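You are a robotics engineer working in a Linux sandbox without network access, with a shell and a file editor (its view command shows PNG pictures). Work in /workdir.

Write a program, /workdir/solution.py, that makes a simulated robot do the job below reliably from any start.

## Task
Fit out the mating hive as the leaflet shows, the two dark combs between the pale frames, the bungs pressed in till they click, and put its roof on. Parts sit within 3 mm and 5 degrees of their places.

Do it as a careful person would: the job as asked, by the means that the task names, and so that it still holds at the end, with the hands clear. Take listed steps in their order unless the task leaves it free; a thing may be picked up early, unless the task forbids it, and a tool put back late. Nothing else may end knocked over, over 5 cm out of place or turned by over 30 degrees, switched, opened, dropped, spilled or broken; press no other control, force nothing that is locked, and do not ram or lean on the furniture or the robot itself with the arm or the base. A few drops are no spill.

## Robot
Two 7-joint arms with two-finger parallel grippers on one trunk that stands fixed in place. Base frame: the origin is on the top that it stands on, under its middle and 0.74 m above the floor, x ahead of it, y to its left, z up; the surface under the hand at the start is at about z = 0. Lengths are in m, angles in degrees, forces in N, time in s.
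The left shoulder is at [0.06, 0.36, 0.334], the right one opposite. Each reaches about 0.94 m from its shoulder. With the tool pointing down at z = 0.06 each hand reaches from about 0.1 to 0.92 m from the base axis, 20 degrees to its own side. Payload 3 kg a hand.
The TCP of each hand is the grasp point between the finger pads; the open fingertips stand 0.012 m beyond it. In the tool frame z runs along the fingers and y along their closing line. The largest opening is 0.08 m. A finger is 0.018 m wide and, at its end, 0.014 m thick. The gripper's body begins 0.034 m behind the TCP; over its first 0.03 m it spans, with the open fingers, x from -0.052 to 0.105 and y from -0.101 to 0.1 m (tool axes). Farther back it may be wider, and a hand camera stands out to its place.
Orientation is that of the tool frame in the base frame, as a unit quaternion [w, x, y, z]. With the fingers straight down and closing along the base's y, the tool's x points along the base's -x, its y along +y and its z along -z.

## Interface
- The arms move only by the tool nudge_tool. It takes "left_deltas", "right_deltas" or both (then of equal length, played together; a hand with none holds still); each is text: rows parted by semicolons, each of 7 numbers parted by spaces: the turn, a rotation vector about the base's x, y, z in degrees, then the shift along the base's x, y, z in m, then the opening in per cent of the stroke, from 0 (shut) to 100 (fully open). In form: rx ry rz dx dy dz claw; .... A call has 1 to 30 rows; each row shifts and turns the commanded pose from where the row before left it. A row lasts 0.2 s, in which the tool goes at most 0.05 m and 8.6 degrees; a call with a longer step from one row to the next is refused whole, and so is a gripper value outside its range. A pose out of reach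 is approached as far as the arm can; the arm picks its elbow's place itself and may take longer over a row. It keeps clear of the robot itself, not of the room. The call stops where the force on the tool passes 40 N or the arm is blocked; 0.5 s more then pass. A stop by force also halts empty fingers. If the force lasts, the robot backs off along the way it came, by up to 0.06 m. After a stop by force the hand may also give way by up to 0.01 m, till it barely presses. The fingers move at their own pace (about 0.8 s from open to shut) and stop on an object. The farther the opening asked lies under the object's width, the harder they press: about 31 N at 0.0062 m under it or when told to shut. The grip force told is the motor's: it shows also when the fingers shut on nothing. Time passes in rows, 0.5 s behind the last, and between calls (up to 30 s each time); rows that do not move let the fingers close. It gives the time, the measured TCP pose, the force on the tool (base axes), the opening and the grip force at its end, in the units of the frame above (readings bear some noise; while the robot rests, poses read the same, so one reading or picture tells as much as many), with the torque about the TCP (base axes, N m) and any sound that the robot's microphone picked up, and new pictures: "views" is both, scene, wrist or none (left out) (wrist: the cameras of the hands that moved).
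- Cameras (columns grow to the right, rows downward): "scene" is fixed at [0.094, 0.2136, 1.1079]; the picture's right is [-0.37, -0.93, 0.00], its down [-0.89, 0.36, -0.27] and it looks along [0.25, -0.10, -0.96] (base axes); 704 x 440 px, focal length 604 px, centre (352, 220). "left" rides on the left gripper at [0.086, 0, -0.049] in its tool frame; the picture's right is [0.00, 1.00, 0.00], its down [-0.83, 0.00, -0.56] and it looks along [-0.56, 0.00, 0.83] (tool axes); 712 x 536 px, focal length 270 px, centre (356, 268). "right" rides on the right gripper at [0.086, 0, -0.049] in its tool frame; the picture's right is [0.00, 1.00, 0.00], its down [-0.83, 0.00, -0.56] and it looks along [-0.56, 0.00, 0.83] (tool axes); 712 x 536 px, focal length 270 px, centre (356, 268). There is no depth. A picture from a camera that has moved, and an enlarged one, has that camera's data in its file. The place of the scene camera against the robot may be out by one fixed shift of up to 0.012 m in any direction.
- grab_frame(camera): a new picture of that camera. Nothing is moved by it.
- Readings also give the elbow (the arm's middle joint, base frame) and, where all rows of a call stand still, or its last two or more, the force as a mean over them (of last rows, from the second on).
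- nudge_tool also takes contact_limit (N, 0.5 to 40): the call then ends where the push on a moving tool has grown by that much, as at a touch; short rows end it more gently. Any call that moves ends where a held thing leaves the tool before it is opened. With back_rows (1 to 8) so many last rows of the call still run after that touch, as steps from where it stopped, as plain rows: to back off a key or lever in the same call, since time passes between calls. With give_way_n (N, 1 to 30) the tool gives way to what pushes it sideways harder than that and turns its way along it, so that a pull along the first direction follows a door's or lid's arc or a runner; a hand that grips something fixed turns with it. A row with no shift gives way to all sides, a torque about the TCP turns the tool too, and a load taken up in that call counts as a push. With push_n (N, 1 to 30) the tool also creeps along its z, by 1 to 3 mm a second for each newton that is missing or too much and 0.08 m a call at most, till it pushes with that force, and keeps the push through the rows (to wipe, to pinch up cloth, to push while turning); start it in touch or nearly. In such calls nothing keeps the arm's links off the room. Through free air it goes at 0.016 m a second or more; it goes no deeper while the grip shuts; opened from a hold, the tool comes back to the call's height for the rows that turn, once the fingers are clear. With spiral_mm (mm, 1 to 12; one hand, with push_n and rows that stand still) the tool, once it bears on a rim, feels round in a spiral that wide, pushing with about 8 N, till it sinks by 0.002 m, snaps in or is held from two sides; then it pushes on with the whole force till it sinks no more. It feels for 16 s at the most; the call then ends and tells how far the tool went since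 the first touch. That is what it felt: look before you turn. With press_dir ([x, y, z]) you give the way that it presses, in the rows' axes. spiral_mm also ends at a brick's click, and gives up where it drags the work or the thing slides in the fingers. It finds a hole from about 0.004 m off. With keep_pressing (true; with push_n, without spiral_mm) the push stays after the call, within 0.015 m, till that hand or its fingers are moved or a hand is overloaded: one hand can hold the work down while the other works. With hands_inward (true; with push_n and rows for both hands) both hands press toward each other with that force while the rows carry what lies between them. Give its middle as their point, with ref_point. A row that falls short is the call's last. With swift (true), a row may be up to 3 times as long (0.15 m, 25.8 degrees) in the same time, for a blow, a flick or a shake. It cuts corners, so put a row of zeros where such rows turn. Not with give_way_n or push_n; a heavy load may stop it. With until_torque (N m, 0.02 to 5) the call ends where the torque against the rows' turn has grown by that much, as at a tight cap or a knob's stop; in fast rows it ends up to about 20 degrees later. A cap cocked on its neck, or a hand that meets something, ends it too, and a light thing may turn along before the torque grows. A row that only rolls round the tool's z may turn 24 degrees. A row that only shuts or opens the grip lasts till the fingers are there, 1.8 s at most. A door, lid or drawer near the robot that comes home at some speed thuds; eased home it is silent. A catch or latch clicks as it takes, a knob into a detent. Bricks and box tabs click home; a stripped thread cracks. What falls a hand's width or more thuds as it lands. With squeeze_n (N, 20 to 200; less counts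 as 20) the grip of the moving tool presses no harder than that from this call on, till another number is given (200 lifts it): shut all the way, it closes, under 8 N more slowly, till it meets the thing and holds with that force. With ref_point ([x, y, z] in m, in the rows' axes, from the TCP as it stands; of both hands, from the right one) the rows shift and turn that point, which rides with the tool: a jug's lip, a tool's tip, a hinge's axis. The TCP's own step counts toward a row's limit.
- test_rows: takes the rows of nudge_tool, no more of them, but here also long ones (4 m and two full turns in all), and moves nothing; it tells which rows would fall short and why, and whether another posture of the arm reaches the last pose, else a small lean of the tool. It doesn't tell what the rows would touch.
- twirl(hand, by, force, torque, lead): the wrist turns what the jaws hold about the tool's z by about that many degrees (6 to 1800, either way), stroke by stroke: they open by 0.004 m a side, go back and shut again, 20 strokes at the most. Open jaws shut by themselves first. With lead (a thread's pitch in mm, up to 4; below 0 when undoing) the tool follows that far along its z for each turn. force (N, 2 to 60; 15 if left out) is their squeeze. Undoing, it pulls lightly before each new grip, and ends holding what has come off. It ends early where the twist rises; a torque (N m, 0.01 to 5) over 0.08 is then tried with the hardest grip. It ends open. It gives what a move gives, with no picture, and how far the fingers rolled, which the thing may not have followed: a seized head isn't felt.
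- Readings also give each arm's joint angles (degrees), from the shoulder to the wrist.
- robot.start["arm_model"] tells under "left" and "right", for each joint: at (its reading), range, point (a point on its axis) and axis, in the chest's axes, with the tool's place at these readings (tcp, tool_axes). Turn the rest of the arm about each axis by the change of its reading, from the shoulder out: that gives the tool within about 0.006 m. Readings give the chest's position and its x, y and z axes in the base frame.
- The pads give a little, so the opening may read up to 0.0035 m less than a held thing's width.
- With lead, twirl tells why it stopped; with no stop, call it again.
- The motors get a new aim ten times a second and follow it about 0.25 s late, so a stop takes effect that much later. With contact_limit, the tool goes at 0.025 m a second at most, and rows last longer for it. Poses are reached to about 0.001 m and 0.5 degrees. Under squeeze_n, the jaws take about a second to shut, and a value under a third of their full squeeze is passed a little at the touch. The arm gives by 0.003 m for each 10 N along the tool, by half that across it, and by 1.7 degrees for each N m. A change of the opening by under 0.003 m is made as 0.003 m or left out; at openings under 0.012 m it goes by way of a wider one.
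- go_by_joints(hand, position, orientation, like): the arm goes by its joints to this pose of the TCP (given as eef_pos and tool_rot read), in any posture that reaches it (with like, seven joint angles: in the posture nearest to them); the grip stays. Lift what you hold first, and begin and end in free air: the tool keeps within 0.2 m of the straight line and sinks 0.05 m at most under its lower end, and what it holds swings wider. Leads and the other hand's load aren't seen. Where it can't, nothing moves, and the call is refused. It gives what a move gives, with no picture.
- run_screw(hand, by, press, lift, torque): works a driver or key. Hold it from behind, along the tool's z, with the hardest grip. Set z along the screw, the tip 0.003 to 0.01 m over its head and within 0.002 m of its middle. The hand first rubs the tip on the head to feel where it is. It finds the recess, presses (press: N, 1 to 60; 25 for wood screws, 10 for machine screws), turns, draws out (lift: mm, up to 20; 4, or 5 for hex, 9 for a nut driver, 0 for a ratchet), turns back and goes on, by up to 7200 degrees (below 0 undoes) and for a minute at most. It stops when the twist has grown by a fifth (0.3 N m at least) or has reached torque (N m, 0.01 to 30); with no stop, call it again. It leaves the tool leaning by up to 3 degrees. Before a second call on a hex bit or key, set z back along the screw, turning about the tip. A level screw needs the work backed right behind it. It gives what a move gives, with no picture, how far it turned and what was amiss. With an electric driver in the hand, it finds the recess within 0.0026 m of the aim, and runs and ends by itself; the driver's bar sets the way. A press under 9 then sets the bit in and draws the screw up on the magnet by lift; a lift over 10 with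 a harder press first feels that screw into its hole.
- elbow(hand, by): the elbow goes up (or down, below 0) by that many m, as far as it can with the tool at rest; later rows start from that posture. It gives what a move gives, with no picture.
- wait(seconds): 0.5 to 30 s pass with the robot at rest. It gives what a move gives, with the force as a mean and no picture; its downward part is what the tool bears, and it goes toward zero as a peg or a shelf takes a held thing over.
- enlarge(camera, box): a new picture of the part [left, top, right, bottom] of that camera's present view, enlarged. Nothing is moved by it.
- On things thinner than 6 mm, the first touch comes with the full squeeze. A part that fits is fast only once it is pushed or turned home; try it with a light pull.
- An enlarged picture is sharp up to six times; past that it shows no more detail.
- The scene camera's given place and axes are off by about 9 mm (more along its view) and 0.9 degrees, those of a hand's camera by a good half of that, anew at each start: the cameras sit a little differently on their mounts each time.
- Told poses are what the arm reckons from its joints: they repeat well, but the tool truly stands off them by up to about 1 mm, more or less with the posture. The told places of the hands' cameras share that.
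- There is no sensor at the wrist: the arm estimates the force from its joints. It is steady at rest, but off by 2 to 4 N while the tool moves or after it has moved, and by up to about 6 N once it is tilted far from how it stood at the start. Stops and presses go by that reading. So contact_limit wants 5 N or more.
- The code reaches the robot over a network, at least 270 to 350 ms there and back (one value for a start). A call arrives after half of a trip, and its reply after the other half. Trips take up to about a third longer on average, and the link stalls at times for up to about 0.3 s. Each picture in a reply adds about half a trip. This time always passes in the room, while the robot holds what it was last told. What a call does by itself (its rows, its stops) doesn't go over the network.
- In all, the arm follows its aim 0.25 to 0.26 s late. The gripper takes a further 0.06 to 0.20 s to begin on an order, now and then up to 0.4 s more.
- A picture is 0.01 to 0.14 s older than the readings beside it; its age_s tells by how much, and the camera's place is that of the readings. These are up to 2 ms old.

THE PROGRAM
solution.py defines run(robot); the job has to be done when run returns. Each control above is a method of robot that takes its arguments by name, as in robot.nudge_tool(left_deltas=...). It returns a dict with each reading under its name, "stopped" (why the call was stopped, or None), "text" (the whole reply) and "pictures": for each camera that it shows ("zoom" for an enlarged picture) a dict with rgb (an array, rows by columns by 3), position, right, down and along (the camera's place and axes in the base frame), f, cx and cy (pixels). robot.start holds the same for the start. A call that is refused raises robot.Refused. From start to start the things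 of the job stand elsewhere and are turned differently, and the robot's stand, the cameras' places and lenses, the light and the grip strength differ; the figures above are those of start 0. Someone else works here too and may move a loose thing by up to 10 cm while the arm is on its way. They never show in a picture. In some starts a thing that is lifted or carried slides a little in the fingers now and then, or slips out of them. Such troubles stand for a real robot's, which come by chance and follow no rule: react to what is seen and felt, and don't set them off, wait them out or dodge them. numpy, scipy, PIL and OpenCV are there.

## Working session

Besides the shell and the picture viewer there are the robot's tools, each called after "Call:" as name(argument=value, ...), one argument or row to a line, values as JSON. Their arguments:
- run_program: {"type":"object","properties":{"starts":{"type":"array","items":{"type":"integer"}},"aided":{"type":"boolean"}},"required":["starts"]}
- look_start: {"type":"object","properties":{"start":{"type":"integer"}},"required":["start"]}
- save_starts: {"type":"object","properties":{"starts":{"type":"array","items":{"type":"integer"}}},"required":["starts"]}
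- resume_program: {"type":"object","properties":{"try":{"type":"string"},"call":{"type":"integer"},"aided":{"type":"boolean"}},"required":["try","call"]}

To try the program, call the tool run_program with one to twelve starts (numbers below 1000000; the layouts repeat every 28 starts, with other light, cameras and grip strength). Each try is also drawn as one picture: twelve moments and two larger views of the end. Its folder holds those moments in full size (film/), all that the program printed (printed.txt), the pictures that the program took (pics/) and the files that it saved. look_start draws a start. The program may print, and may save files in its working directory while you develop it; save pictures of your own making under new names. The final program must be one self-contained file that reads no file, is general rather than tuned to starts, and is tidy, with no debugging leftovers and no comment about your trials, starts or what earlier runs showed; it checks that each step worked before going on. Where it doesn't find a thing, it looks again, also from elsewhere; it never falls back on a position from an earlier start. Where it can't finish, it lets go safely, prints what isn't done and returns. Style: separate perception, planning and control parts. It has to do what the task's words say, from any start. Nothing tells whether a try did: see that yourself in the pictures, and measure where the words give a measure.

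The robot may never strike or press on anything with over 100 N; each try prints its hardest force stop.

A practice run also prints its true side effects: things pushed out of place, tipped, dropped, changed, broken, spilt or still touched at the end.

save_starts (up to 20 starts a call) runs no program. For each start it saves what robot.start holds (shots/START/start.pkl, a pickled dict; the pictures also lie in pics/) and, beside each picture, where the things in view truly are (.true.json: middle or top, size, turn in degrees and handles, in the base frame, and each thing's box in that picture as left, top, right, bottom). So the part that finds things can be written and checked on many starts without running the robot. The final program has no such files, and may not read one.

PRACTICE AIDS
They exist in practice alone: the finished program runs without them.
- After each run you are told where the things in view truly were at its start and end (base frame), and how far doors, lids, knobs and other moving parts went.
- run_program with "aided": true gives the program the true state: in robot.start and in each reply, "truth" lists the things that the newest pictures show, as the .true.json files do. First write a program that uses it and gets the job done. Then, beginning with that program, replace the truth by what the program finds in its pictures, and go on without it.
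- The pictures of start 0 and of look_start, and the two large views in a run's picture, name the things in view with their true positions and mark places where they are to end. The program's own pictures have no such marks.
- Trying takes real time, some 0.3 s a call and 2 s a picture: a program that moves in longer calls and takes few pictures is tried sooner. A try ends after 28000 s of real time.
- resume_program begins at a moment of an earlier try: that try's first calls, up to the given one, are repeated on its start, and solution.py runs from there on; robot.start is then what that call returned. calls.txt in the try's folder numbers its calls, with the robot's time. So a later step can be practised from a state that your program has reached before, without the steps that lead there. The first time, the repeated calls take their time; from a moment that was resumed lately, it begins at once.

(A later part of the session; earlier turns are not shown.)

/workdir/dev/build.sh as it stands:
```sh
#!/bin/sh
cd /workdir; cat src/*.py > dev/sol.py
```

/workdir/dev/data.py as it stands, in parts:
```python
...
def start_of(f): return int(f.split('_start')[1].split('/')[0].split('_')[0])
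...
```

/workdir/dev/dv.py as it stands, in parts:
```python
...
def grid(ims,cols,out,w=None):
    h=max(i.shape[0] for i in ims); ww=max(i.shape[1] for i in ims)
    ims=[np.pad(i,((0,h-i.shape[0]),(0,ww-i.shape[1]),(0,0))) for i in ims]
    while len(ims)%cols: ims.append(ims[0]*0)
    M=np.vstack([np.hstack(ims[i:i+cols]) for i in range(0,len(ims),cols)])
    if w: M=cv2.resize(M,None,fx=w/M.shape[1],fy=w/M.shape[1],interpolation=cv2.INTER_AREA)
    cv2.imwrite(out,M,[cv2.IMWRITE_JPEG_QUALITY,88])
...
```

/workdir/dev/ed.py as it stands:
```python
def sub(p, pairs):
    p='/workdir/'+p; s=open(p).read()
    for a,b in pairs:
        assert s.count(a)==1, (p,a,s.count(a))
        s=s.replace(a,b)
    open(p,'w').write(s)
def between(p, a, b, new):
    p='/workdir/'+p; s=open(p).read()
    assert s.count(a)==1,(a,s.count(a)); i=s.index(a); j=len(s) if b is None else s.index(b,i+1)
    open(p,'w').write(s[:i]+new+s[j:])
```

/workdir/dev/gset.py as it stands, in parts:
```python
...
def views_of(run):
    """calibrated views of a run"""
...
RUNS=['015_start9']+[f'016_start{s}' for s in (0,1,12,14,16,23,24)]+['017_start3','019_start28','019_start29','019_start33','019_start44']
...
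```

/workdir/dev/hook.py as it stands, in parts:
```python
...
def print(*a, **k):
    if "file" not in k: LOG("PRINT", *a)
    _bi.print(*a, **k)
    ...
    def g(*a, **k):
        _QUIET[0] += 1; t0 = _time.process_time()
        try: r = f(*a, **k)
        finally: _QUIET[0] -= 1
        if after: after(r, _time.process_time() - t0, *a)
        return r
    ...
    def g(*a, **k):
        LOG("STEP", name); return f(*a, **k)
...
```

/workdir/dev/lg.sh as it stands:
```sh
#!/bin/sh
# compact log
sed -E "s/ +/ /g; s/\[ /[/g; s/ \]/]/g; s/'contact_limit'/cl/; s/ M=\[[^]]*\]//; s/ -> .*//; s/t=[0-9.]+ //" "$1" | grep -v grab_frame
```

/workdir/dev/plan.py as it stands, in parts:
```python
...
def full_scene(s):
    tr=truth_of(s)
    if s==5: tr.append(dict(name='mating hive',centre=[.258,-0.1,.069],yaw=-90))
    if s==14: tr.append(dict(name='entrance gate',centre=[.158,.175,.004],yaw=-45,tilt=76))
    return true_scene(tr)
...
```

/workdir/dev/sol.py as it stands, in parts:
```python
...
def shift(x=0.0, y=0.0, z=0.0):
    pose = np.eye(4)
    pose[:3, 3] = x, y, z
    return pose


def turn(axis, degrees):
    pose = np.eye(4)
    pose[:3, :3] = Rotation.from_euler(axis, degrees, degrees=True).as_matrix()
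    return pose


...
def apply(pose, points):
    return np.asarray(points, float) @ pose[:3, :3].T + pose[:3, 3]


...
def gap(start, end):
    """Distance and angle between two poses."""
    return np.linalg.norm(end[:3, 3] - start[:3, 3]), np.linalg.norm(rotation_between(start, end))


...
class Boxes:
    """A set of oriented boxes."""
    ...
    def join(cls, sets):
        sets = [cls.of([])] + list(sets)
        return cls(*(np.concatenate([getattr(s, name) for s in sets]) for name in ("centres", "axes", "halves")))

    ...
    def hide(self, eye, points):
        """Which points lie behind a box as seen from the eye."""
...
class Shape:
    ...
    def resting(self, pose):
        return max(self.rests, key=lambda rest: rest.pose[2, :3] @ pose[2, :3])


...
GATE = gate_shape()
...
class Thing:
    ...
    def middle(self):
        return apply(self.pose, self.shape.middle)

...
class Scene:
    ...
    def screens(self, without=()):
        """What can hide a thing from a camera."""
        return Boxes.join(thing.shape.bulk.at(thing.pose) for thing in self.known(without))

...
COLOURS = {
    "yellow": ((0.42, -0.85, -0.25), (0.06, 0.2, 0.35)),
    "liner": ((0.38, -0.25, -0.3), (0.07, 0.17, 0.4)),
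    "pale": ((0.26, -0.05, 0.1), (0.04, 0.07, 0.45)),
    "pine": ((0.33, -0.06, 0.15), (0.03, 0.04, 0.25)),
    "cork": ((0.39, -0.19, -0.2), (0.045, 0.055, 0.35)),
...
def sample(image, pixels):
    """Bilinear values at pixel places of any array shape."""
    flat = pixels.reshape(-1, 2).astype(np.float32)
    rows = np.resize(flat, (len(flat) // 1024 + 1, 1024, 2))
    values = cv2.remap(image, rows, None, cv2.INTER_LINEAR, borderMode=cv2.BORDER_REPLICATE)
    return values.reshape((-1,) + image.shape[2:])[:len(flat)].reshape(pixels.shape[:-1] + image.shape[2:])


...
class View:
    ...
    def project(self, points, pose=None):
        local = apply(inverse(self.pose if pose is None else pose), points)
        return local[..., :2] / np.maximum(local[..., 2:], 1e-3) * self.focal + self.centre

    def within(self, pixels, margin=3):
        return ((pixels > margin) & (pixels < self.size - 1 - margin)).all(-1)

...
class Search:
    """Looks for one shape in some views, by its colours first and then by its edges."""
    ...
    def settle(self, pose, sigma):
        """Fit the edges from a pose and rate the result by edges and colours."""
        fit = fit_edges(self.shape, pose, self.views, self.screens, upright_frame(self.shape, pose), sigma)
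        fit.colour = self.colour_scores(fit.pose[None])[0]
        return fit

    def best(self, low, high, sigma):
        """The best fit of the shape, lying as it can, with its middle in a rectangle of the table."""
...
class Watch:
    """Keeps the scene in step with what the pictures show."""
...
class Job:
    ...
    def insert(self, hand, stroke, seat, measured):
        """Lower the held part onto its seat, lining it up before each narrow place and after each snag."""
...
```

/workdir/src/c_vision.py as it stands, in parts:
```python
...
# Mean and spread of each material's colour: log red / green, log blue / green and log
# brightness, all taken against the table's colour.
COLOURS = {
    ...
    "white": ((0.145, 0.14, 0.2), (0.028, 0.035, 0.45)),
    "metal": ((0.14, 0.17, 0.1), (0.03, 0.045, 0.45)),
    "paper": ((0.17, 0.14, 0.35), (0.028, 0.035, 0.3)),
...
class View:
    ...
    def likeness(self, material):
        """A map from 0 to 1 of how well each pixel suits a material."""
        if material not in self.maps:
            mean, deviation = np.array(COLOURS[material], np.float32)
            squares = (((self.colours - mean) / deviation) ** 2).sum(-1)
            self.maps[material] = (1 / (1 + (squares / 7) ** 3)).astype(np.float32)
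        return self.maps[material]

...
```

```bash
cd /workdir; for s in 29 33 44; do echo == $s; sh dev/lg.sh runs/019_start$s/log.txt | cut -c1-170 | awk '/==== gate/,0' | head -50; done; cat dev/data.py dev/dv.py
```

```text
== 29
==== gate (after call 22)
PLAN slide gate left cost 0.9 d=[-5.36 20.24 21.49] r=[0. 0. 0.] 5.5s
STEP slide
#23 nudge l n=1 p=[380.2 657.7 414.1] F=[0.1 -0.4 -1.4] w=59.8 
#24 go_by r n=1 p=[380.7 -359.4 413.8] F=[-2.8 -0.9 0.] w=79.9 
#25 go_by l n=1 p=[506.1 286. 148.2] F=[0.4 0.5 -0.4] w=59.8 
 fit GATE s=3 sup=0.94 n=146 d=[-0.31 0. 0.62] r=[-0.16 0.07 -0.05]
 best GATE sup=0.42 col=0.46 n=141 [511.2 321.8 1.7] [-0.01 -75.86 106.39] 0.3s
PRINT gate: the gate is not where it was
#27 nudge l n=1 p=[506. 286.2 148.1] F=[0.3 0.5 -0.4] w=59.8 
#28 nudge l n=1 p=[506.1 286.2 148.2] F=[0.4 0.6 -0.4] w=59.8 
#29 go_by l n=1 p=[525.9 461.9 456.3] F=[-1. 0.6 -0.1] w=59.8 
 best GATE sup=0.74 col=0.46 n=162 [555.7 286.4 2.] [-0.04 -75.91 -0.83] 0.5s
#31 go_by l n=1 p=[548.4 5.6 455.7] F=[1.5 0.3 0.] w=59.8 
 best GATE sup=0.54 col=0.55 n=361 [474.7 281.1 3.2] [-0.07 -75.89 -169.09] 0.7s
#33 go_by l n=1 p=[272.5 634.7 456.6] F=[-0.1 0.3 0.] w=59.8 
 best GATE sup=0.52 col=0.55 n=378 [474.4 281. 3.2] [-0.06 -75.89 -169.16] 1.3s
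#35 go_by l n=1 p=[380.1 657.8 414.3] F=[-0.8 -0.5 0.2] w=59.8 
#36 go_by r n=1 p=[314.7 -141. 361.5] F=[0.8 -2.3 0.6] w=79.9 
 best GATE sup=0.70 col=0.61 n=491 [465.5 278.3 2.9] [-0.11 -75.87 -167.8] 1.2s
PLAN slide gate left cost 0.8 d=[-2.24 28.55 8.95] r=[0. 0. 0.] 7.7s
STEP slide
#38 nudge l n=1 p=[380.2 657.6 414.2] F=[1.1 -1.2 0.8] w=59.8 
#39 go_by r n=1 p=[380.2 -360. 413.7] F=[-0.7 -1.7 1.2] w=79.9 
#40 go_by l n=1 p=[512.5 288.5 148.9] F=[0.6 -0.5 -0.1] w=59.8 
 fit GATE s=3 sup=0.96 n=146 d=[1.41 0.77 -6.49] r=[0.14 0.11 0.03]
 best GATE sup=0.42 col=0.46 n=141 [524.9 258.2 1.8] [-0.03 -75.87 -80.25] 0.2s
PRINT gate: the gate is not where it was
#42 nudge l n=1 p=[512.6 288.7 149.1] F=[0.5 -0.5 -0.1] w=59.8 
#43 nudge l n=1 p=[512.6 288.7 149.1] F=[0.5 -0.6 0.] w=59.8 
#44 go_by l n=1 p=[526.5 462. 456.3] F=[0.1 0. 1.4] w=59.8 
 best GATE sup=0.77 col=0.48 n=162 [556.9 285.9 2.] [-0.02 -75.9 -1.1] 0.3s
PLAN fit gate left cost 2.6 tilt -4 [(0, 0, 50), 90, 60, 12, 20] 1.5s
STEP take
#46 nudge l n=1 p=[526.7 461.8 456.1] F=[1.3 -0.5 0.4] w=79.9 
#47 go_by l n=1 p=[508.4 286.2 269.9] F=[0.8 0.1 -0.2] w=79.9 
 fit GATE s=3 sup=0.22 n=106 d=[-0.13 1.47 0.57] r=[0.36 0. 0.09]
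 best GATE sup=0.60 col=0.59 n=106 [550. 295.3 1.9] [-0.03 -75.9 12.38] 0.2s
PRINT gate: the gate is not where it was
#49 nudge l n=1 p=[508.5 286.5 270.4] F=[0.8 0. -0.2] w=79.9 
#50 nudge l n=1 p=[508.5 286.5 270.4] F=[0.8 0. -0.3] w=79.9 
#51 go_by l n=1 p=[526.3 461.9 457.1] F=[0.6 0. 0.4] w=79.9 
 best GATE sup=0.75 col=0.47 n=162 [556.4 286.6 1.9] [-0.03 -75.91 0.02] 0.4s
PLAN fit gate left cost 2.7 tilt -4 [(0, 0, 50), 90, 60, 12, 20] 1.5s
STEP take
#53 nudge l n=1 p=[526.3 461.6 456.] F=[0.9 0.1 0.4] w=79.9 
#54 go_by l n=1 p=[507.7 286.2 269.6] F=[1.1 -0.6 0.9] w=79.9 
 fit GATE s=3 sup=0.26 n=106 d=[-0.1 0.95 0.43] r=[0.22 0. 0.05]
 best GATE sup=0.58 col=0.59 n=106 [550.5 295. 1.9] [-0.02 -75.9 11.76] 0.2s
PRINT gate: the gate is not where it was
== 33
==== gate (after call 22)
PLAN fit gate right cost 1.9 tilt -8 [(0, 0, 65), 90, 60, 12, 20] 2.2s
STEP take
#23 nudge r n=1 p=[537.9 -249.1 361.7] F=[-0.9 2.4 -0.2] w=80.0 
#24 go_by r n=1 p=[486.6 10.6 270.2] F=[0.8 -1. 1.] w=80.0 
 fit GATE s=3 sup=0.97 n=106 d=[0.05 -0.31 0.11] r=[-0.07 0. -0.02]
#26 nudge r n=7 p=[487.3 9.9 63.3] F=[-0.8 0.7 1.4] w=80.0 
 fit GATE s=3 sup=1.00 n=106 d=[0.69 0.46 -0.08] r=[0.12 -0. 0.06]
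#28 nudge r n=12 {cl: 6.0} p=[488.2 10.4 18.6] F=[-1.5 0.3 2.] w=80.0 
#29 nudge r n=1 p=[488.1 10.3 18.6] F=[-1.4 0.3 2.2] w=59.2 
#30 nudge r n=4 p=[487.9 10.1 48.6] F=[-0.5 0.7 -1.3] w=59.2 
#31 nudge r n=8 p=[487.8 10. 270.2] F=[-0.8 0.3 -1.] w=59.2 
STEP hand_over
#32 nudge l n=1 p=[379.7 360. 414.1] F=[-1.2 0.2 0.7] w=39.9 
#33 go_by r n=1 p=[522.7 -10.3 345.7] F=[-1.4 1. 1.2] w=59.2 
 fit GATE s=2 sup=0.93 n=115 d=[0.13 1.13 0.61] r=[-0.13 -0.06 -0.09]
#35 go_by l n=1 p=[570. 71.2 405.3] F=[0.3 -1.2 1.3] w=39.9 
#36 nudge l n=1 p=[562.6 58.6 393.7] F=[0.7 0.5 1.5] w=39.9 
 fit GATE s=2 sup=0.90 n=154 d=[-0.11 -0.64 -0.09] r=[-0.13 -0.34 0.01]
#38 nudge l n=2 p=[550.6 37.8 374.9] F=[-0.3 -1.7 1.5] w=39.9 
 fit GATE s=2 sup=0.77 n=141 d=[-0.72 -0.07 1.43] r=[0.17 1.04 0.47]
 fit GATE s=4 sup=0.77 n=142 d=[-0.81 -0.06 1.35] r=[0.22 1.22 0.62]
#40 nudge l n=8 {cl: 6.0} p=[538.6 17.5 358.4] F=[-2.3 -0.5 1.5] w=39.9 
#41 nudge l n=1 p=[538.7 17.4 358.3] F=[-1. -1.6 1.5] w=17.4 
#42 nudge r n=1 p=[522.9 -10.1 345.8] F=[-1.5 1.1 1.7] w=80.0 
#43 nudge r n=4 p=[515.8 -23.5 371.6] F=[0. 0.9 0.5] w=80.0 
#44 nudge r n=2 p=[502.3 -45.9 414.7] F=[-0.5 1.2 1.3] w=80.0 
STEP insert
#45 go_by r n=1 p=[379.5 -541.4 414.2] F=[-0.4 1.6 -0.7] w=80.0 
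#46 go_by l n=1 p=[176.2 -100.2 269.5] F=[-1.3 0.6 0.6] w=17.4 
 fit GATE s=2 sup=0.86 n=130 d=[-1.79 -0.27 1.65] r=[-0.15 0.78 -0.15]
 fit HIVE s=1.5 sup=0.96 n=495 d=[-0.08 0.71 0.34] r=[0.04 -0.11 -0.1]
#48 nudge l n=1 p=[177.1 -99.6 269.5] F=[-1. 1. 0.7] w=17.4 
#49 nudge l n=7 p=[175.8 -103.2 207.8] F=[-1.6 -1.3 -0.1] w=0.0 stopped in row 7 (left hand): the force on the tool passed its limit at 40 N (the readings are from after 
PRINT gate: the gate slipped out of the left hand
#50 nudge l n=4 p=[175.6 -103.3 239.2] F=[0.6 -0.8 1.1] w=0.0 
#51 nudge l n=2 p=[176. -103.2 269.4] F=[0. 1.4 0.5] w=0.0 
#52 go_by l n=1 p=[392.2 72.7 359.6] F=[0.6 -0.1 -0.8] w=0.0 
 best GATE sup=0.46 col=0.45 n=78 [639.8 161.9 1.9] [-0.02 -75.9 -146.07] 0.3s
#54 go_by l n=1 p=[380. 360.6 414.] F=[-0.4 -0.8 0.2] w=0.0 
#55 go_by r n=1 p=[376.8 -290. 360.] F=[-0.4 0. 0.1] w=80.0 
 best GATE sup=0.34 col=0.45 n=115 [689. 194.2 1.9] [0.02 -75.9 -150.62] 0.6s
#57 go_by r n=1 p=[379.6 -541.9 414.7] F=[-0.6 0.7 0.] w=80.0 
#58 go_by l n=1 p=[271.9 258.3 360.7] F=[0.4 1.7 -2.] w=0.0 
 best GATE sup=0.58 col=0.54 n=67 [407.4 344.9 2.] [0.05 -75.89 -167.99] 1.1s
#60 go_by l n=1 p=[379.5 360.4 414.2] F=[-0.8 -1.4 -0.8] w=0.0 
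#61 go_by r n=1 p=[259.8 -472. 361.4] F=[-0.1 0.8 1.5] w=80.0 
 best GATE sup=0.58 col=0.54 n=67 [407.4 344.9 2.] [0.05 -75.89 -167.99] 1.5s
#63 go_by r n=1 p=[379.9 -540.9 414.6] F=[-2. 0. -0.9] w=80.0 
#64 go_by l n=1 p=[401.3 357.9 456.2] F=[-0.7 0.3 -0.4] w=0.0 
== 44
==== gate (after call 22)
PLAN relay feeder left cost 0.7 tilt -0 [(0, 0, 105), 0, 12, 20, 20] 5.2s
STEP take
#23 nudge l n=1 p=[380.5 452.7 413.9] F=[-0.2 0.1 -1.3] w=31.9 
#24 go_by r n=1 p=[380.4 -447.2 413.9] F=[1.2 0.4 -0.4] w=80.0 
#25 go_by l n=1 p=[548.2 -37.6 269.6] F=[-0.5 -0.4 -1.2] w=31.9 
 fit FEEDER s=3 sup=1.00 n=298 d=[-0.71 0.86 -0.37] r=[0.29 -0. 0.08]
#27 nudge l n=5 p=[547.4 -38.5 142.8] F=[0.4 -0.5 0.9] w=31.9 
 fit FEEDER s=3 sup=0.95 n=272 d=[0.11 -0.09 0.17] r=[0.28 -0.03 -0.04]
#29 nudge l n=12 {cl: 6.0} p=[547.9 -37.3 96.3] F=[0.4 -1.1 -1.1] w=31.9 
#30 nudge l n=1 p=[547.8 -37.3 96.5] F=[0.1 -1.1 -1.] w=12.0 
#31 nudge l n=4 p=[547.5 -37.2 125.9] F=[-0.4 0.1 -2.] w=12.0 
#32 nudge l n=5 p=[547.8 -37.1 270.4] F=[-0.9 -0.6 -3.2] w=12.0 
STEP set_down
#33 go_by l n=1 p=[598.6 62.4 320.7] F=[-0.4 -0.5 -2.5] w=12.0 
#34 go_by l n=1 p=[600.2 601.2 269.7] F=[-0.4 -0.7 -2.] w=12.0 
 fit FEEDER s=2 sup=0.88 n=256 d=[-0.23 1.29 0.57] r=[0.02 0.01 0.29]
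#36 nudge l n=1 p=[599.2 601.9 268.2] F=[-0.2 -0.8 -2.5] w=12.0 
#37 nudge l n=16 {cl: 6.0} p=[599.7 602.1 109.9] F=[-0.2 0.6 -2.8] w=12.0 
#38 nudge l n=10 {cl: 6.0} p=[600.1 602.1 96.4] F=[-0.9 0.1 -1.8] w=12.0 stopped in row 10 (left hand): TOUCH 
#39 nudge l n=1 p=[599.6 601.8 96.3] F=[-0.5 0. -1.3] w=32.0 
#40 nudge l n=4 p=[599.2 601.7 126.3] F=[-1.1 -1.1 -1.2] w=32.0 
#41 nudge l n=5 p=[599.1 601.6 269.6] F=[-0.8 0. -1.5] w=32.0 
 fit FEEDER s=3 sup=1.00 n=298 d=[1.27 -0.22 -0.76] r=[-0.05 0.07 0.08]
PLAN slide gate left cost 1.2 d=[-0. -73.1 16.77] r=[0. 0. 0.] 3.4s
STEP slide
#43 nudge l n=1 p=[599.2 601.6 269.2] F=[-0.8 -0.1 -1.1] w=60.0 
#44 go_by l n=1 p=[469.5 -17.9 136.5] F=[0. -0.2 -1.2] w=60.0 
 fit GATE s=3 sup=0.78 n=179 d=[0.04 -0.25 -1.2] r=[-0.11 -0.01 0.06]
 best GATE sup=0.34 col=0.42 n=173 [447.6 -61.3 2.1] [-10.58 89.97 58.94] 0.2s
PRINT gate: the gate is not where it was
#46 nudge l n=1 p=[469.7 -17.6 136.3] F=[-0.1 -0.1 -1.3] w=60.0 
#47 nudge l n=1 p=[469.7 -17.6 136.3] F=[0. -0.1 -1.3] w=60.0 
#48 go_by l n=1 p=[555.3 204.3 456.2] F=[-0.4 0.3 -0.4] w=60.0 
 best GATE sup=0.82 col=0.58 n=209 [456.6 -67.6 2.] [25.42 89.98 102.] 0.3s
PLAN slide gate left cost 1.4 d=[-0. -72.95 17.4] r=[0. 0. 0.] 3.7s
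STEP slide
#50 nudge l n=1 p=[556.2 203. 456.1] F=[-0.4 0.5 0.] w=60.0 
#51 go_by l n=1 p=[468.7 -19.4 135.2] F=[-0.5 0.4 0.3] w=60.0 
 fit GATE s=3 sup=0.74 n=179 d=[-0.35 -0.79 0.66] r=[-0.52 -0. 0.07]
 best GATE sup=0.29 col=0.46 n=179 [475.8 -65.7 1.9] [-104.74 90. -15.15] 0.2s
PRINT gate: the gate is not where it was
#53 nudge l n=1 p=[468.7 -19.3 135.1] F=[-0.5 0.2 0.3] w=60.0 
#54 nudge l n=1 p=[468.7 -19.3 135.1] F=[-0.5 0.2 0.2] w=60.0 
#55 go_by l n=1 p=[555.5 203.2 456.4] F=[-0.8 -0.5 -0.6] w=60.0 
 best GATE sup=0.86 col=0.60 n=209 [457.1 -67.6 2.1] [43.3 89.98 119.93] 0.3s
PLAN slide gate left cost 1.3 d=[-0.01 -72.97 17.35] r=[0. 0. 0.] 3.9s
STEP slide
#57 nudge l n=1 p=[555.5 203.2 456.4] F=[-0.9 -0.6 -0.6] w=60.0 
#58 go_by l n=1 p=[468.7 -18.5 134.9] F=[-0.5 -0.8 -0.3] w=60.0 
from plan import *
def load(f,cam=None):
    d=pickle.load(open(f,'rb')); cam=cam or Camera()
    if not cam.offset.any(): cam.offset=d['offset'].copy()
    v=View(d['P'],cam,Boxes(*d['screens'])); v.d=d; v.f=f; return v
def start_of(f): return int(f.split('_start')[1].split('/')[0].split('_')[0])
def scene_of(v):
    s=start_of(v.f); full=full_scene(s%28); 
    if 'truth' in v.d['reply']:
        loose=true_scene(v.d['reply']['truth'])
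        for a,b in zip(full.things,loose.things):
            if b.pose is not None: a.pose=b.pose
    if s%28==16 and full.parts[0].pose[2,3]<0.03: full.parts[0].pose=shift(.469,-.018,.012)@turn('z',-13+90)@turn('y',90)@shift(.01,0,-.05)
    return full
import pickle,time,json,glob,os
from sol import *
np.set_printoptions(precision=4,suppress=True,linewidth=200)
def toolpose(r,h):
    q=r[h+'_tool_rot']; T=shift(*r[h+'_eef_pos']); T[:3,:3]=Rotation.from_quat([q[1],q[2],q[3],q[0]]).as_matrix(); return T
def oldview(f,h,cam):
    d=pickle.load(open(f+'.pkl','rb')); r=d['last']
    return View(d['P'],cam,hand_boxes(r[h+'_grip_width']).at(toolpose(r,h)))
def overlay(view,items,sc=1.5,screens=None):
    im=cv2.resize(view.image.clip(0,255).astype(np.uint8),None,fx=sc,fy=sc,interpolation=cv2.INTER_CUBIC)[...,::-1].copy()
    for shape,pose in items:
        t=trace(view,shape,pose,screens or Boxes.of([]),0.003)
        if t is None: continue
        o,s=t.peaks(np.zeros(len(t.pixels)),1.0)
        for p,oo,ss in zip(t.pixels,o,s):
            u=((p+.5)*sc-.5)*16
            cv2.circle(im,(int(u[0]),int(u[1])),18,(0,255,0) if abs(oo)<1.3 and ss>.2 else (255,0,255),-1,cv2.LINE_AA,4)
    return im
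def grid(ims,cols,out,w=None):
    h=max(i.shape[0] for i in ims); ww=max(i.shape[1] for i in ims)
    ims=[np.pad(i,((0,h-i.shape[0]),(0,ww-i.shape[1]),(0,0))) for i in ims]
    while len(ims)%cols: ims.append(ims[0]*0)
    M=np.vstack([np.hstack(ims[i:i+cols]) for i in range(0,len(ims),cols)])
    if w: M=cv2.resize(M,None,fx=w/M.shape[1],fy=w/M.shape[1],interpolation=cv2.INTER_AREA)
    cv2.imwrite(out,M,[cv2.IMWRITE_JPEG_QUALITY,88])
def show(T):
    return f"{(T[:3,3]*1000).round(1)} {Rotation.from_matrix(T[:3,:3]).as_euler('xyz',degrees=True).round(2)}"
```

```bash
cd /workdir/dev; cat det.py; cat > gtest.py <<'E'
from gset import *
import sol
def cases():
    out=[]
    for run in RUNS:
        vs=views_of(run)
        for v in vs:
            sc=full_scene(start_of(vs[0].f)%28); g=sc.gate
            n=int(re.findall(r'v(\d+)',v.f)[-1])
            if run in('017_start3','019_start33') and n>28 or n>60: continue
            if run=='019_start44' and n>31: sc.feeder.pose=shift(.6,.602,0)
            if start_of(v.f)%28==16: g.pose=shift(.469,-.018,.012)@turn('z',-13+90)@turn('y',90)@shift(.01,0,-.05)
            rest=GATE.resting(g.pose); pts=apply(g.pose,rest.points[rest.materials!='red']); px=v.project(pts)
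            ok=v.within(px)&~Boxes.join([sc.screens([g]),v.screens]).hide(v.eye,pts)
            if ok.mean()<.8: continue
            out.append((run,n,v,sc))
    return out
def one(c):
    run,n,v,sc=c; g=sc.gate; S=Search(GATE,[v],sc.screens([g]))
    f=S.settle(g.pose,Watch.LYING); b=S.best(g.middle[:2]-.14,g.middle[:2]+.14,Watch.LYING)
    e=gap(b.pose,g.pose); right=e[0]<.008 and e[1]<8
    return run,n,np.linalg.norm(v.eye-g.middle),f,b,right,e
if __name__=='__main__':
    cs=cases()
    for model in eval(sys.argv[1]):
        sol.COLOURS['metal']=model
        for c in cs: c[2].maps={}
        rs=[one(c) for c in cs]
        print(model,'follow sure',sum(r[3].sure for r in rs),'/',len(rs),'find right',sum(r[4].sure and r[5] for r in rs),'wrong',sum(r[4].sure and not r[5] for r in rs))
        if len(sys.argv)>2:
          for run,n,d,f,b,right,e in rs:
            if not f.sure or not (right and b.sure): print(f"  {run}/{n} d={d:.2f} follow {f.support:.2f} {f.colour:.2f} n{f.count} | best {b.support:.2f} {b.colour:.2f} n{b.count} {'sure' if b.sure else ''} {e[0]*1e3:.0f}mm {e[1]:.0f}")
E
sh build.sh; time OMP_NUM_THREADS=1 python3 gtest.py "[((0.14,0.17,0.1),(0.03,0.045,0.45)),((0.18,0.11,0.0),(0.05,0.08,0.5)),((0.17,0.125,0.05),(0.045,0.07,0.5))]"
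```

```text
from data import *
ORDER=['hive','leaflet','roof','excluder','first comb','second comb','first pale frame','second pale frame','rack','crown board','feeder','first bung','second bung','gate']
def err(t,pose,true):
    best=None
    for o in true.things:
        if o.shape is t.shape and o.pose is not None:
            d=(apply(pose,t.shape.middle)-o.middle)*1e3; k=360/t.shape.symmetry if t.shape is not BUNG else 1e-3
            a=(heading(pose[:,1])-heading(o.pose[:,1])+k/2)%k-k/2
            if best is None or np.linalg.norm(d)<np.linalg.norm(best[0]): best=d,a
    return best
def survey_views(run):
    offs=[np.array([float(x) for x in l.split('[')[-1].strip(' ]\n').split()])/1000 for l in open(run+'/log.txt') if l.startswith('[') and l.count('[')==3]
    cams=dict(zip(HANDS,[Camera(),Camera()]))
    for h,o in zip(HANDS,offs): cams[h].offset=o
    side={int(l.split()[0][1:]):l.split()[-1] for l in open(run+'/log.txt') if 'grab_frame' in l}
    return [load(f,cams[side[int(f[-7:-4])]]) for f in sorted(glob.glob(run+'/v0*.pkl'))[:10]]
if __name__=='__main__':
  for run in sys.argv[1:]:
    vs=survey_views(run); true=scene_of(vs[0]); sc=Scene(); by={t.name:t for t in sc.things}; out=[];t0=time.time()
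    for n in ORDER:
        t=by[n]; fit=Search(t.shape,vs,sc.screens()).best(*(((0.08,sc.hive.pose[1,3]-.66),(sc.hive.pose[0,3]+.47,sc.hive.pose[1,3]+.66)) if n!="hive" else ((.15,-.5),(.6,.5))),(3,3,1,.3,.3,2))
        d,a=err(t,fit.pose,true); bad=np.linalg.norm(d)>(5 if n=="leaflet" else 3) or abs(a)>2
        out.append(f"{n.split()[-1][:4]} {fit.support*100:.0f} {fit.colour*100:.0f}"+(f" BAD {d.round()} {a:.0f}" if bad else ''))
        if fit.quality>0.15: t.pose=fit.pose
    print(run[-7:],f'{time.time()-t0:.0f}s','|'.join(out),flush=True)
((0.14, 0.17, 0.1), (0.03, 0.045, 0.45)) follow sure 91 / 103 find right 76 wrong 10
((0.18, 0.11, 0.0), (0.05, 0.08, 0.5)) follow sure 102 / 103 find right 90 wrong 7
((0.17, 0.125, 0.05), (0.045, 0.07, 0.5)) follow sure 103 / 103 find right 89 wrong 8
real	1m51.034s
user	1m47.825s
sys	0m2.660s
```

```bash
cd /workdir/dev; time OMP_NUM_THREADS=1 python3 gtest.py "[((0.17,0.125,0.05),(0.045,0.07,0.5))]" v
```

```text
((0.17, 0.125, 0.05), (0.045, 0.07, 0.5)) follow sure 103 / 103 find right 89 wrong 8
  016_start1/13 d=0.44 follow 0.99 0.66 n179 | best 0.76 0.70 n140 sure 97mm 179
  016_start16/22 d=0.47 follow 0.94 0.47 n201 | best 0.86 0.55 n141 sure 1mm 180
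  016_start24/13 d=0.59 follow 0.87 0.40 n188 | best 0.47 0.42 n188  19mm 0
  019_start29/26 d=0.20 follow 0.94 0.41 n146 | best 0.30 0.52 n141  77mm 89
  019_start29/30 d=0.57 follow 0.95 0.50 n182 | best 0.77 0.59 n162 sure 97mm 167
  019_start29/41 d=0.21 follow 0.98 0.39 n146 | best 0.38 0.54 n141  69mm 88
  019_start29/45 d=0.57 follow 0.94 0.49 n182 | best 0.81 0.61 n162 sure 99mm 168
  019_start29/48 d=0.32 follow 0.85 0.60 n146 | best 0.60 0.65 n106  93mm 180
  019_start29/52 d=0.57 follow 0.93 0.50 n182 | best 0.84 0.61 n141 sure 98mm 169
  019_start29/55 d=0.32 follow 0.85 0.59 n146 | best 0.59 0.64 n106  93mm 180
  019_start29/59 d=0.57 follow 0.92 0.50 n182 | best 0.84 0.61 n148 sure 98mm 169
  019_start33/2 d=0.67 follow 0.91 0.42 n188 | best 0.56 0.58 n188  19mm 1
  019_start33/13 d=0.44 follow 0.97 0.50 n144 | best 0.77 0.63 n106 sure 104mm 180
  019_start44/22 d=0.47 follow 0.95 0.45 n201 | best 0.89 0.57 n138 sure 1mm 179
real	0m46.552s
user	0m44.179s
sys	0m2.258s
```

```bash
cd /workdir/dev; sed -i 's/"metal": ((0.14, 0.17, 0.1), (0.03, 0.045, 0.45)),/"metal": ((0.17, 0.125, 0.05), (0.045, 0.07, 0.5)),/' ../src/c_vision.py; sh build.sh; cat > /tmp/g2.py <<'E'
import sys; sys.path.insert(0,'/workdir/dev')
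from gtest import *
want={('019_start29',26),('019_start29',30),('019_start29',48),('019_start33',13),('016_start16',22),('016_start1',13)}
ims=[]
for run,n,v,sc in cases():
    if (run,n) not in want: continue
    g=sc.gate; m=v.project(g.middle[None])[0]; r=int(0.09*v.focal/np.linalg.norm(g.middle-v.eye))
    def crop(a): return cv2.resize(cv2.getRectSubPix(a,(2*r,2*r),tuple(map(float,m))),(200,200))
    ims.append(np.vstack([crop(v.d['P']['rgb'])[...,::-1]]+[cv2.cvtColor(crop((v.likeness(k)*255).astype(np.uint8)),cv2.COLOR_GRAY2BGR) for k in ('metal','red')]))
    print(run,n)
grid(ims,6,'/tmp/m.jpg')
for r in GATE.rests: print({k:(r.materials==k).sum() for k in set(r.materials)}, np.unique(r.points[r.materials=='red']*1e3,axis=0).round(1))
E
python3 /tmp/g2.py
```

```text
016_start1 13
016_start16 22
019_start29 26
019_start29 30
019_start29 48
019_start33 13
{np.str_('metal'): np.int64(24)} []
{np.str_('red'): np.int64(10), np.str_('metal'): np.int64(24)} [[-21.7  -6.   81.8]
 [-21.7  -6.   88.5]
 [-21.7   0.   81.8]
 [-21.7   0.   88.5]
 [-21.7   6.   81.8]
 [-21.7   6.   88.5]]
```

View /tmp/m.jpg

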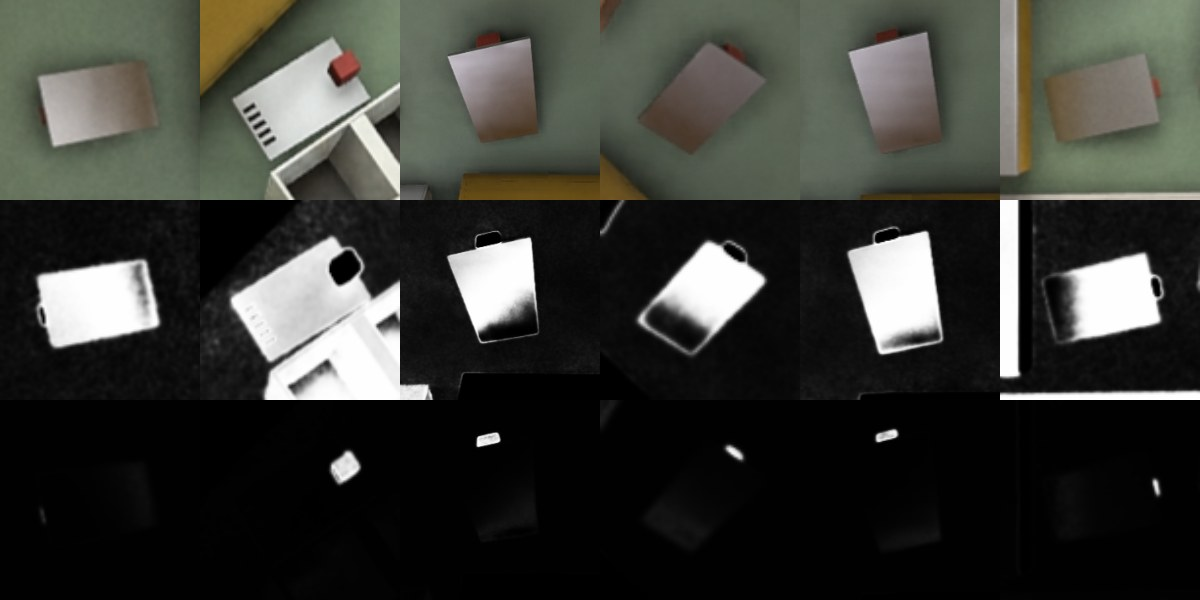

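```bash
cd /workdir/dev; cat > /tmp/g3.py <<'E'
import sys; sys.path.insert(0,'/workdir/dev')
from gtest import *
rows={z:[] for z in (5,15,30,50,70,90)}
for run,n,v,sc in cases():
    g=sc.gate
    if start_of(v.f)%28==16: continue
    for z in rows:
        pts=apply(g.pose,np.array([[2,y,z] for y in (-20,-10,0,10,20)])*1e-3); px=v.project(pts)
        ok=v.within(px)&~Boxes.join([sc.screens([g]),v.screens]).hide(v.eye,pts)
        rows[z].append(sample(v.colours,px)[ok])
for z,r in rows.items():
    c=np.vstack(r); print(z,np.percentile(c,[1,5,25,50,75,95,99],axis=0).round(2).T.tolist())
c=np.vstack([np.vstack(r) for r in rows.values()]); b=c[c[:,0]-c[:,1]>0.15]; print(len(b),len(c),b.mean(0),b.std(0),np.corrcoef(b.T))
E
python3 /tmp/g3.py
```

```text
5 [[0.06, 0.08, 0.12, 0.14, 0.17, 0.28, 0.35], [-0.25, -0.08, 0.09, 0.16, 0.19, 0.21, 0.23], [-0.58, -0.51, -0.16, 0.08, 0.25, 0.6, 0.72]]
15 [[0.08, 0.09, 0.12, 0.14, 0.18, 0.31, 0.33], [-0.17, -0.08, 0.11, 0.17, 0.2, 0.22, 0.23], [-0.57, -0.44, -0.09, 0.12, 0.29, 0.63, 0.76]]
30 [[0.08, 0.09, 0.12, 0.14, 0.17, 0.26, 0.27], [-0.04, 0.02, 0.14, 0.18, 0.2, 0.22, 0.23], [-0.43, -0.39, -0.0, 0.17, 0.35, 0.66, 0.79]]
50 [[0.09, 0.1, 0.12, 0.14, 0.16, 0.21, 0.22], [0.03, 0.08, 0.16, 0.19, 0.2, 0.22, 0.23], [-0.33, -0.25, 0.06, 0.22, 0.42, 0.7, 0.84]]
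70 [[0.09, 0.09, 0.12, 0.13, 0.16, 0.19, 0.21], [0.05, 0.11, 0.17, 0.19, 0.2, 0.22, 0.24], [-0.32, -0.17, 0.08, 0.28, 0.49, 0.73, 0.85]]
90 [[0.09, 0.1, 0.12, 0.13, 0.16, 0.18, 0.2], [0.06, 0.12, 0.17, 0.19, 0.2, 0.23, 0.25], [-0.3, -0.12, 0.1, 0.32, 0.52, 0.75, 0.92]]
214 2593 [ 0.2576 -0.0326 -0.349 ] [0.0425 0.0834 0.1497] [[ 1.     -0.6843 -0.4703]
 [-0.6843  1.      0.5546]
 [-0.4703  0.5546  1.    ]]
```

```bash
cd /workdir/dev; cat > /tmp/e.py <<'E'
import sys; sys.path.insert(0,'/workdir/dev')
from ed import *
sub('/workdir/src/c_vision.py',[
('''    "metal": ((0.17, 0.125, 0.05), (0.045, 0.07, 0.5)),''','''    "metal": ((0.14, 0.17, 0.1), (0.03, 0.045, 0.45), (0.24, 0.0, -0.3), (0.045, 0.085, 0.2)),'''),
('''# brightness, all taken against the table's colour.''','''# brightness, all taken against the table's colour. Metal has a second, brown tone where it mirrors the room.'''),
('''            mean, deviation = np.array(COLOURS[material], np.float32)
            squares = (((self.colours - mean) / deviation) ** 2).sum(-1)
''','''            tones = np.array(COLOURS[material], np.float32).reshape(-1, 2, 3)
            squares = np.min([(((self.colours - mean) / deviation) ** 2).sum(-1) for mean, deviation in tones], axis=0)
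''')])
E
python3 /tmp/e.py; sh build.sh;  time OMP_NUM_THREADS=1 python3 gtest.py "[sol.COLOURS['metal']]" v
```

```text
((0.17, 0.125, 0.05), (0.045, 0.07, 0.5)) follow sure 103 / 103 find right 89 wrong 8
  016_start1/13 d=0.44 follow 0.99 0.66 n179 | best 0.76 0.70 n140 sure 97mm 179
  016_start16/22 d=0.47 follow 0.94 0.47 n201 | best 0.86 0.55 n141 sure 1mm 180
  016_start24/13 d=0.59 follow 0.87 0.40 n188 | best 0.47 0.42 n188  19mm 0
  019_start29/26 d=0.20 follow 0.94 0.41 n146 | best 0.30 0.52 n141  77mm 89
  019_start29/30 d=0.57 follow 0.95 0.50 n182 | best 0.77 0.59 n162 sure 97mm 167
  019_start29/41 d=0.21 follow 0.98 0.39 n146 | best 0.38 0.54 n141  69mm 88
  019_start29/45 d=0.57 follow 0.94 0.49 n182 | best 0.81 0.61 n162 sure 99mm 168
  019_start29/48 d=0.32 follow 0.85 0.60 n146 | best 0.60 0.65 n106  93mm 180
  019_start29/52 d=0.57 follow 0.93 0.50 n182 | best 0.84 0.61 n141 sure 98mm 169
  019_start29/55 d=0.32 follow 0.85 0.59 n146 | best 0.59 0.64 n106  93mm 180
  019_start29/59 d=0.57 follow 0.92 0.50 n182 | best 0.84 0.61 n148 sure 98mm 169
  019_start33/2 d=0.67 follow 0.91 0.42 n188 | best 0.56 0.58 n188  19mm 1
  019_start33/13 d=0.44 follow 0.97 0.50 n144 | best 0.77 0.63 n106 sure 104mm 180
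  019_start44/22 d=0.47 follow 0.94 0.45 n201 | best 0.88 0.57 n137 sure 1mm 179Traceback (most recent call last):
  File "/tmp/e.py", line 3, in <module>
    sub('/workdir/src/c_vision.py',[
    ~~~^^^^^^^^^^^^^^^^^^^^^^^^^^^^^
    ('''    "metal": ((0.17, 0.125, 0.05), (0.045, 0.07, 0.5)),''','''    "metal": ((0.14, 0.17, 0.1), (0.03, 0.045, 0.45), (0.24, 0.0, -0.3), (0.045, 0.085, 0.2)),'''),
    ^^^^^^^^^^^^^^^^^^^^^^^^^^^^^^^^^^^^^^^^^^^^^^^^^^^^^^^^^^^^^^^^^^^^^^^^^^^^^^^^^^^^^^^^^^^^^^^^^^^^^^^^^^^^^^^^^^^^^^^^^^^^^^^^^^^^^^^^^^^^^^^^^^^^^^^^^^^^^^^^^^^^^
    ...<4 lines>...
                squares = np.min([(((self.colours - mean) / deviation) ** 2).sum(-1) for mean, deviation in tones], axis=0)
                ^^^^^^^^^^^^^^^^^^^^^^^^^^^^^^^^^^^^^^^^^^^^^^^^^^^^^^^^^^^^^^^^^^^^^^^^^^^^^^^^^^^^^^^^^^^^^^^^^^^^^^^^^^^
    ''')])
    ^^^^^^
  File "/workdir/dev/ed.py", line 2, in sub
    p='/workdir/'+p; s=open(p).read()
                       ~~~~^^^
FileNotFoundError: [Errno 2] No such file or directory: '/workdir//workdir/src/c_vision.py'

real	0m42.115s
user	0m40.413s
sys	0m1.688s
```

```bash
cd /workdir/dev; sed -i "s#/workdir/src#src#" /tmp/e.py; python3 /tmp/e.py && sh build.sh && OMP_NUM_THREADS=1 python3 gtest.py "[sol.COLOURS['metal']]" v
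```

```text
((0.14, 0.17, 0.1), (0.03, 0.045, 0.45), (0.24, 0.0, -0.3), (0.045, 0.085, 0.2)) follow sure 103 / 103 find right 97 wrong 3
  016_start16/22 d=0.47 follow 0.94 0.57 n201 | best 0.88 0.69 n135 sure 1mm 179
  016_start24/13 d=0.59 follow 0.87 0.47 n188 | best 0.48 0.50 n188  19mm 0
  019_start29/26 d=0.20 follow 0.95 0.61 n146 | best 0.37 0.63 n148  9mm 2
  019_start29/41 d=0.21 follow 0.98 0.58 n146 | best 0.41 0.62 n146  10mm 1
  019_start33/2 d=0.67 follow 0.95 0.63 n188 | best 0.74 0.61 n162 sure 84mm 178
  019_start44/22 d=0.47 follow 0.95 0.56 n201 | best 0.91 0.67 n141 sure 1mm 180
```

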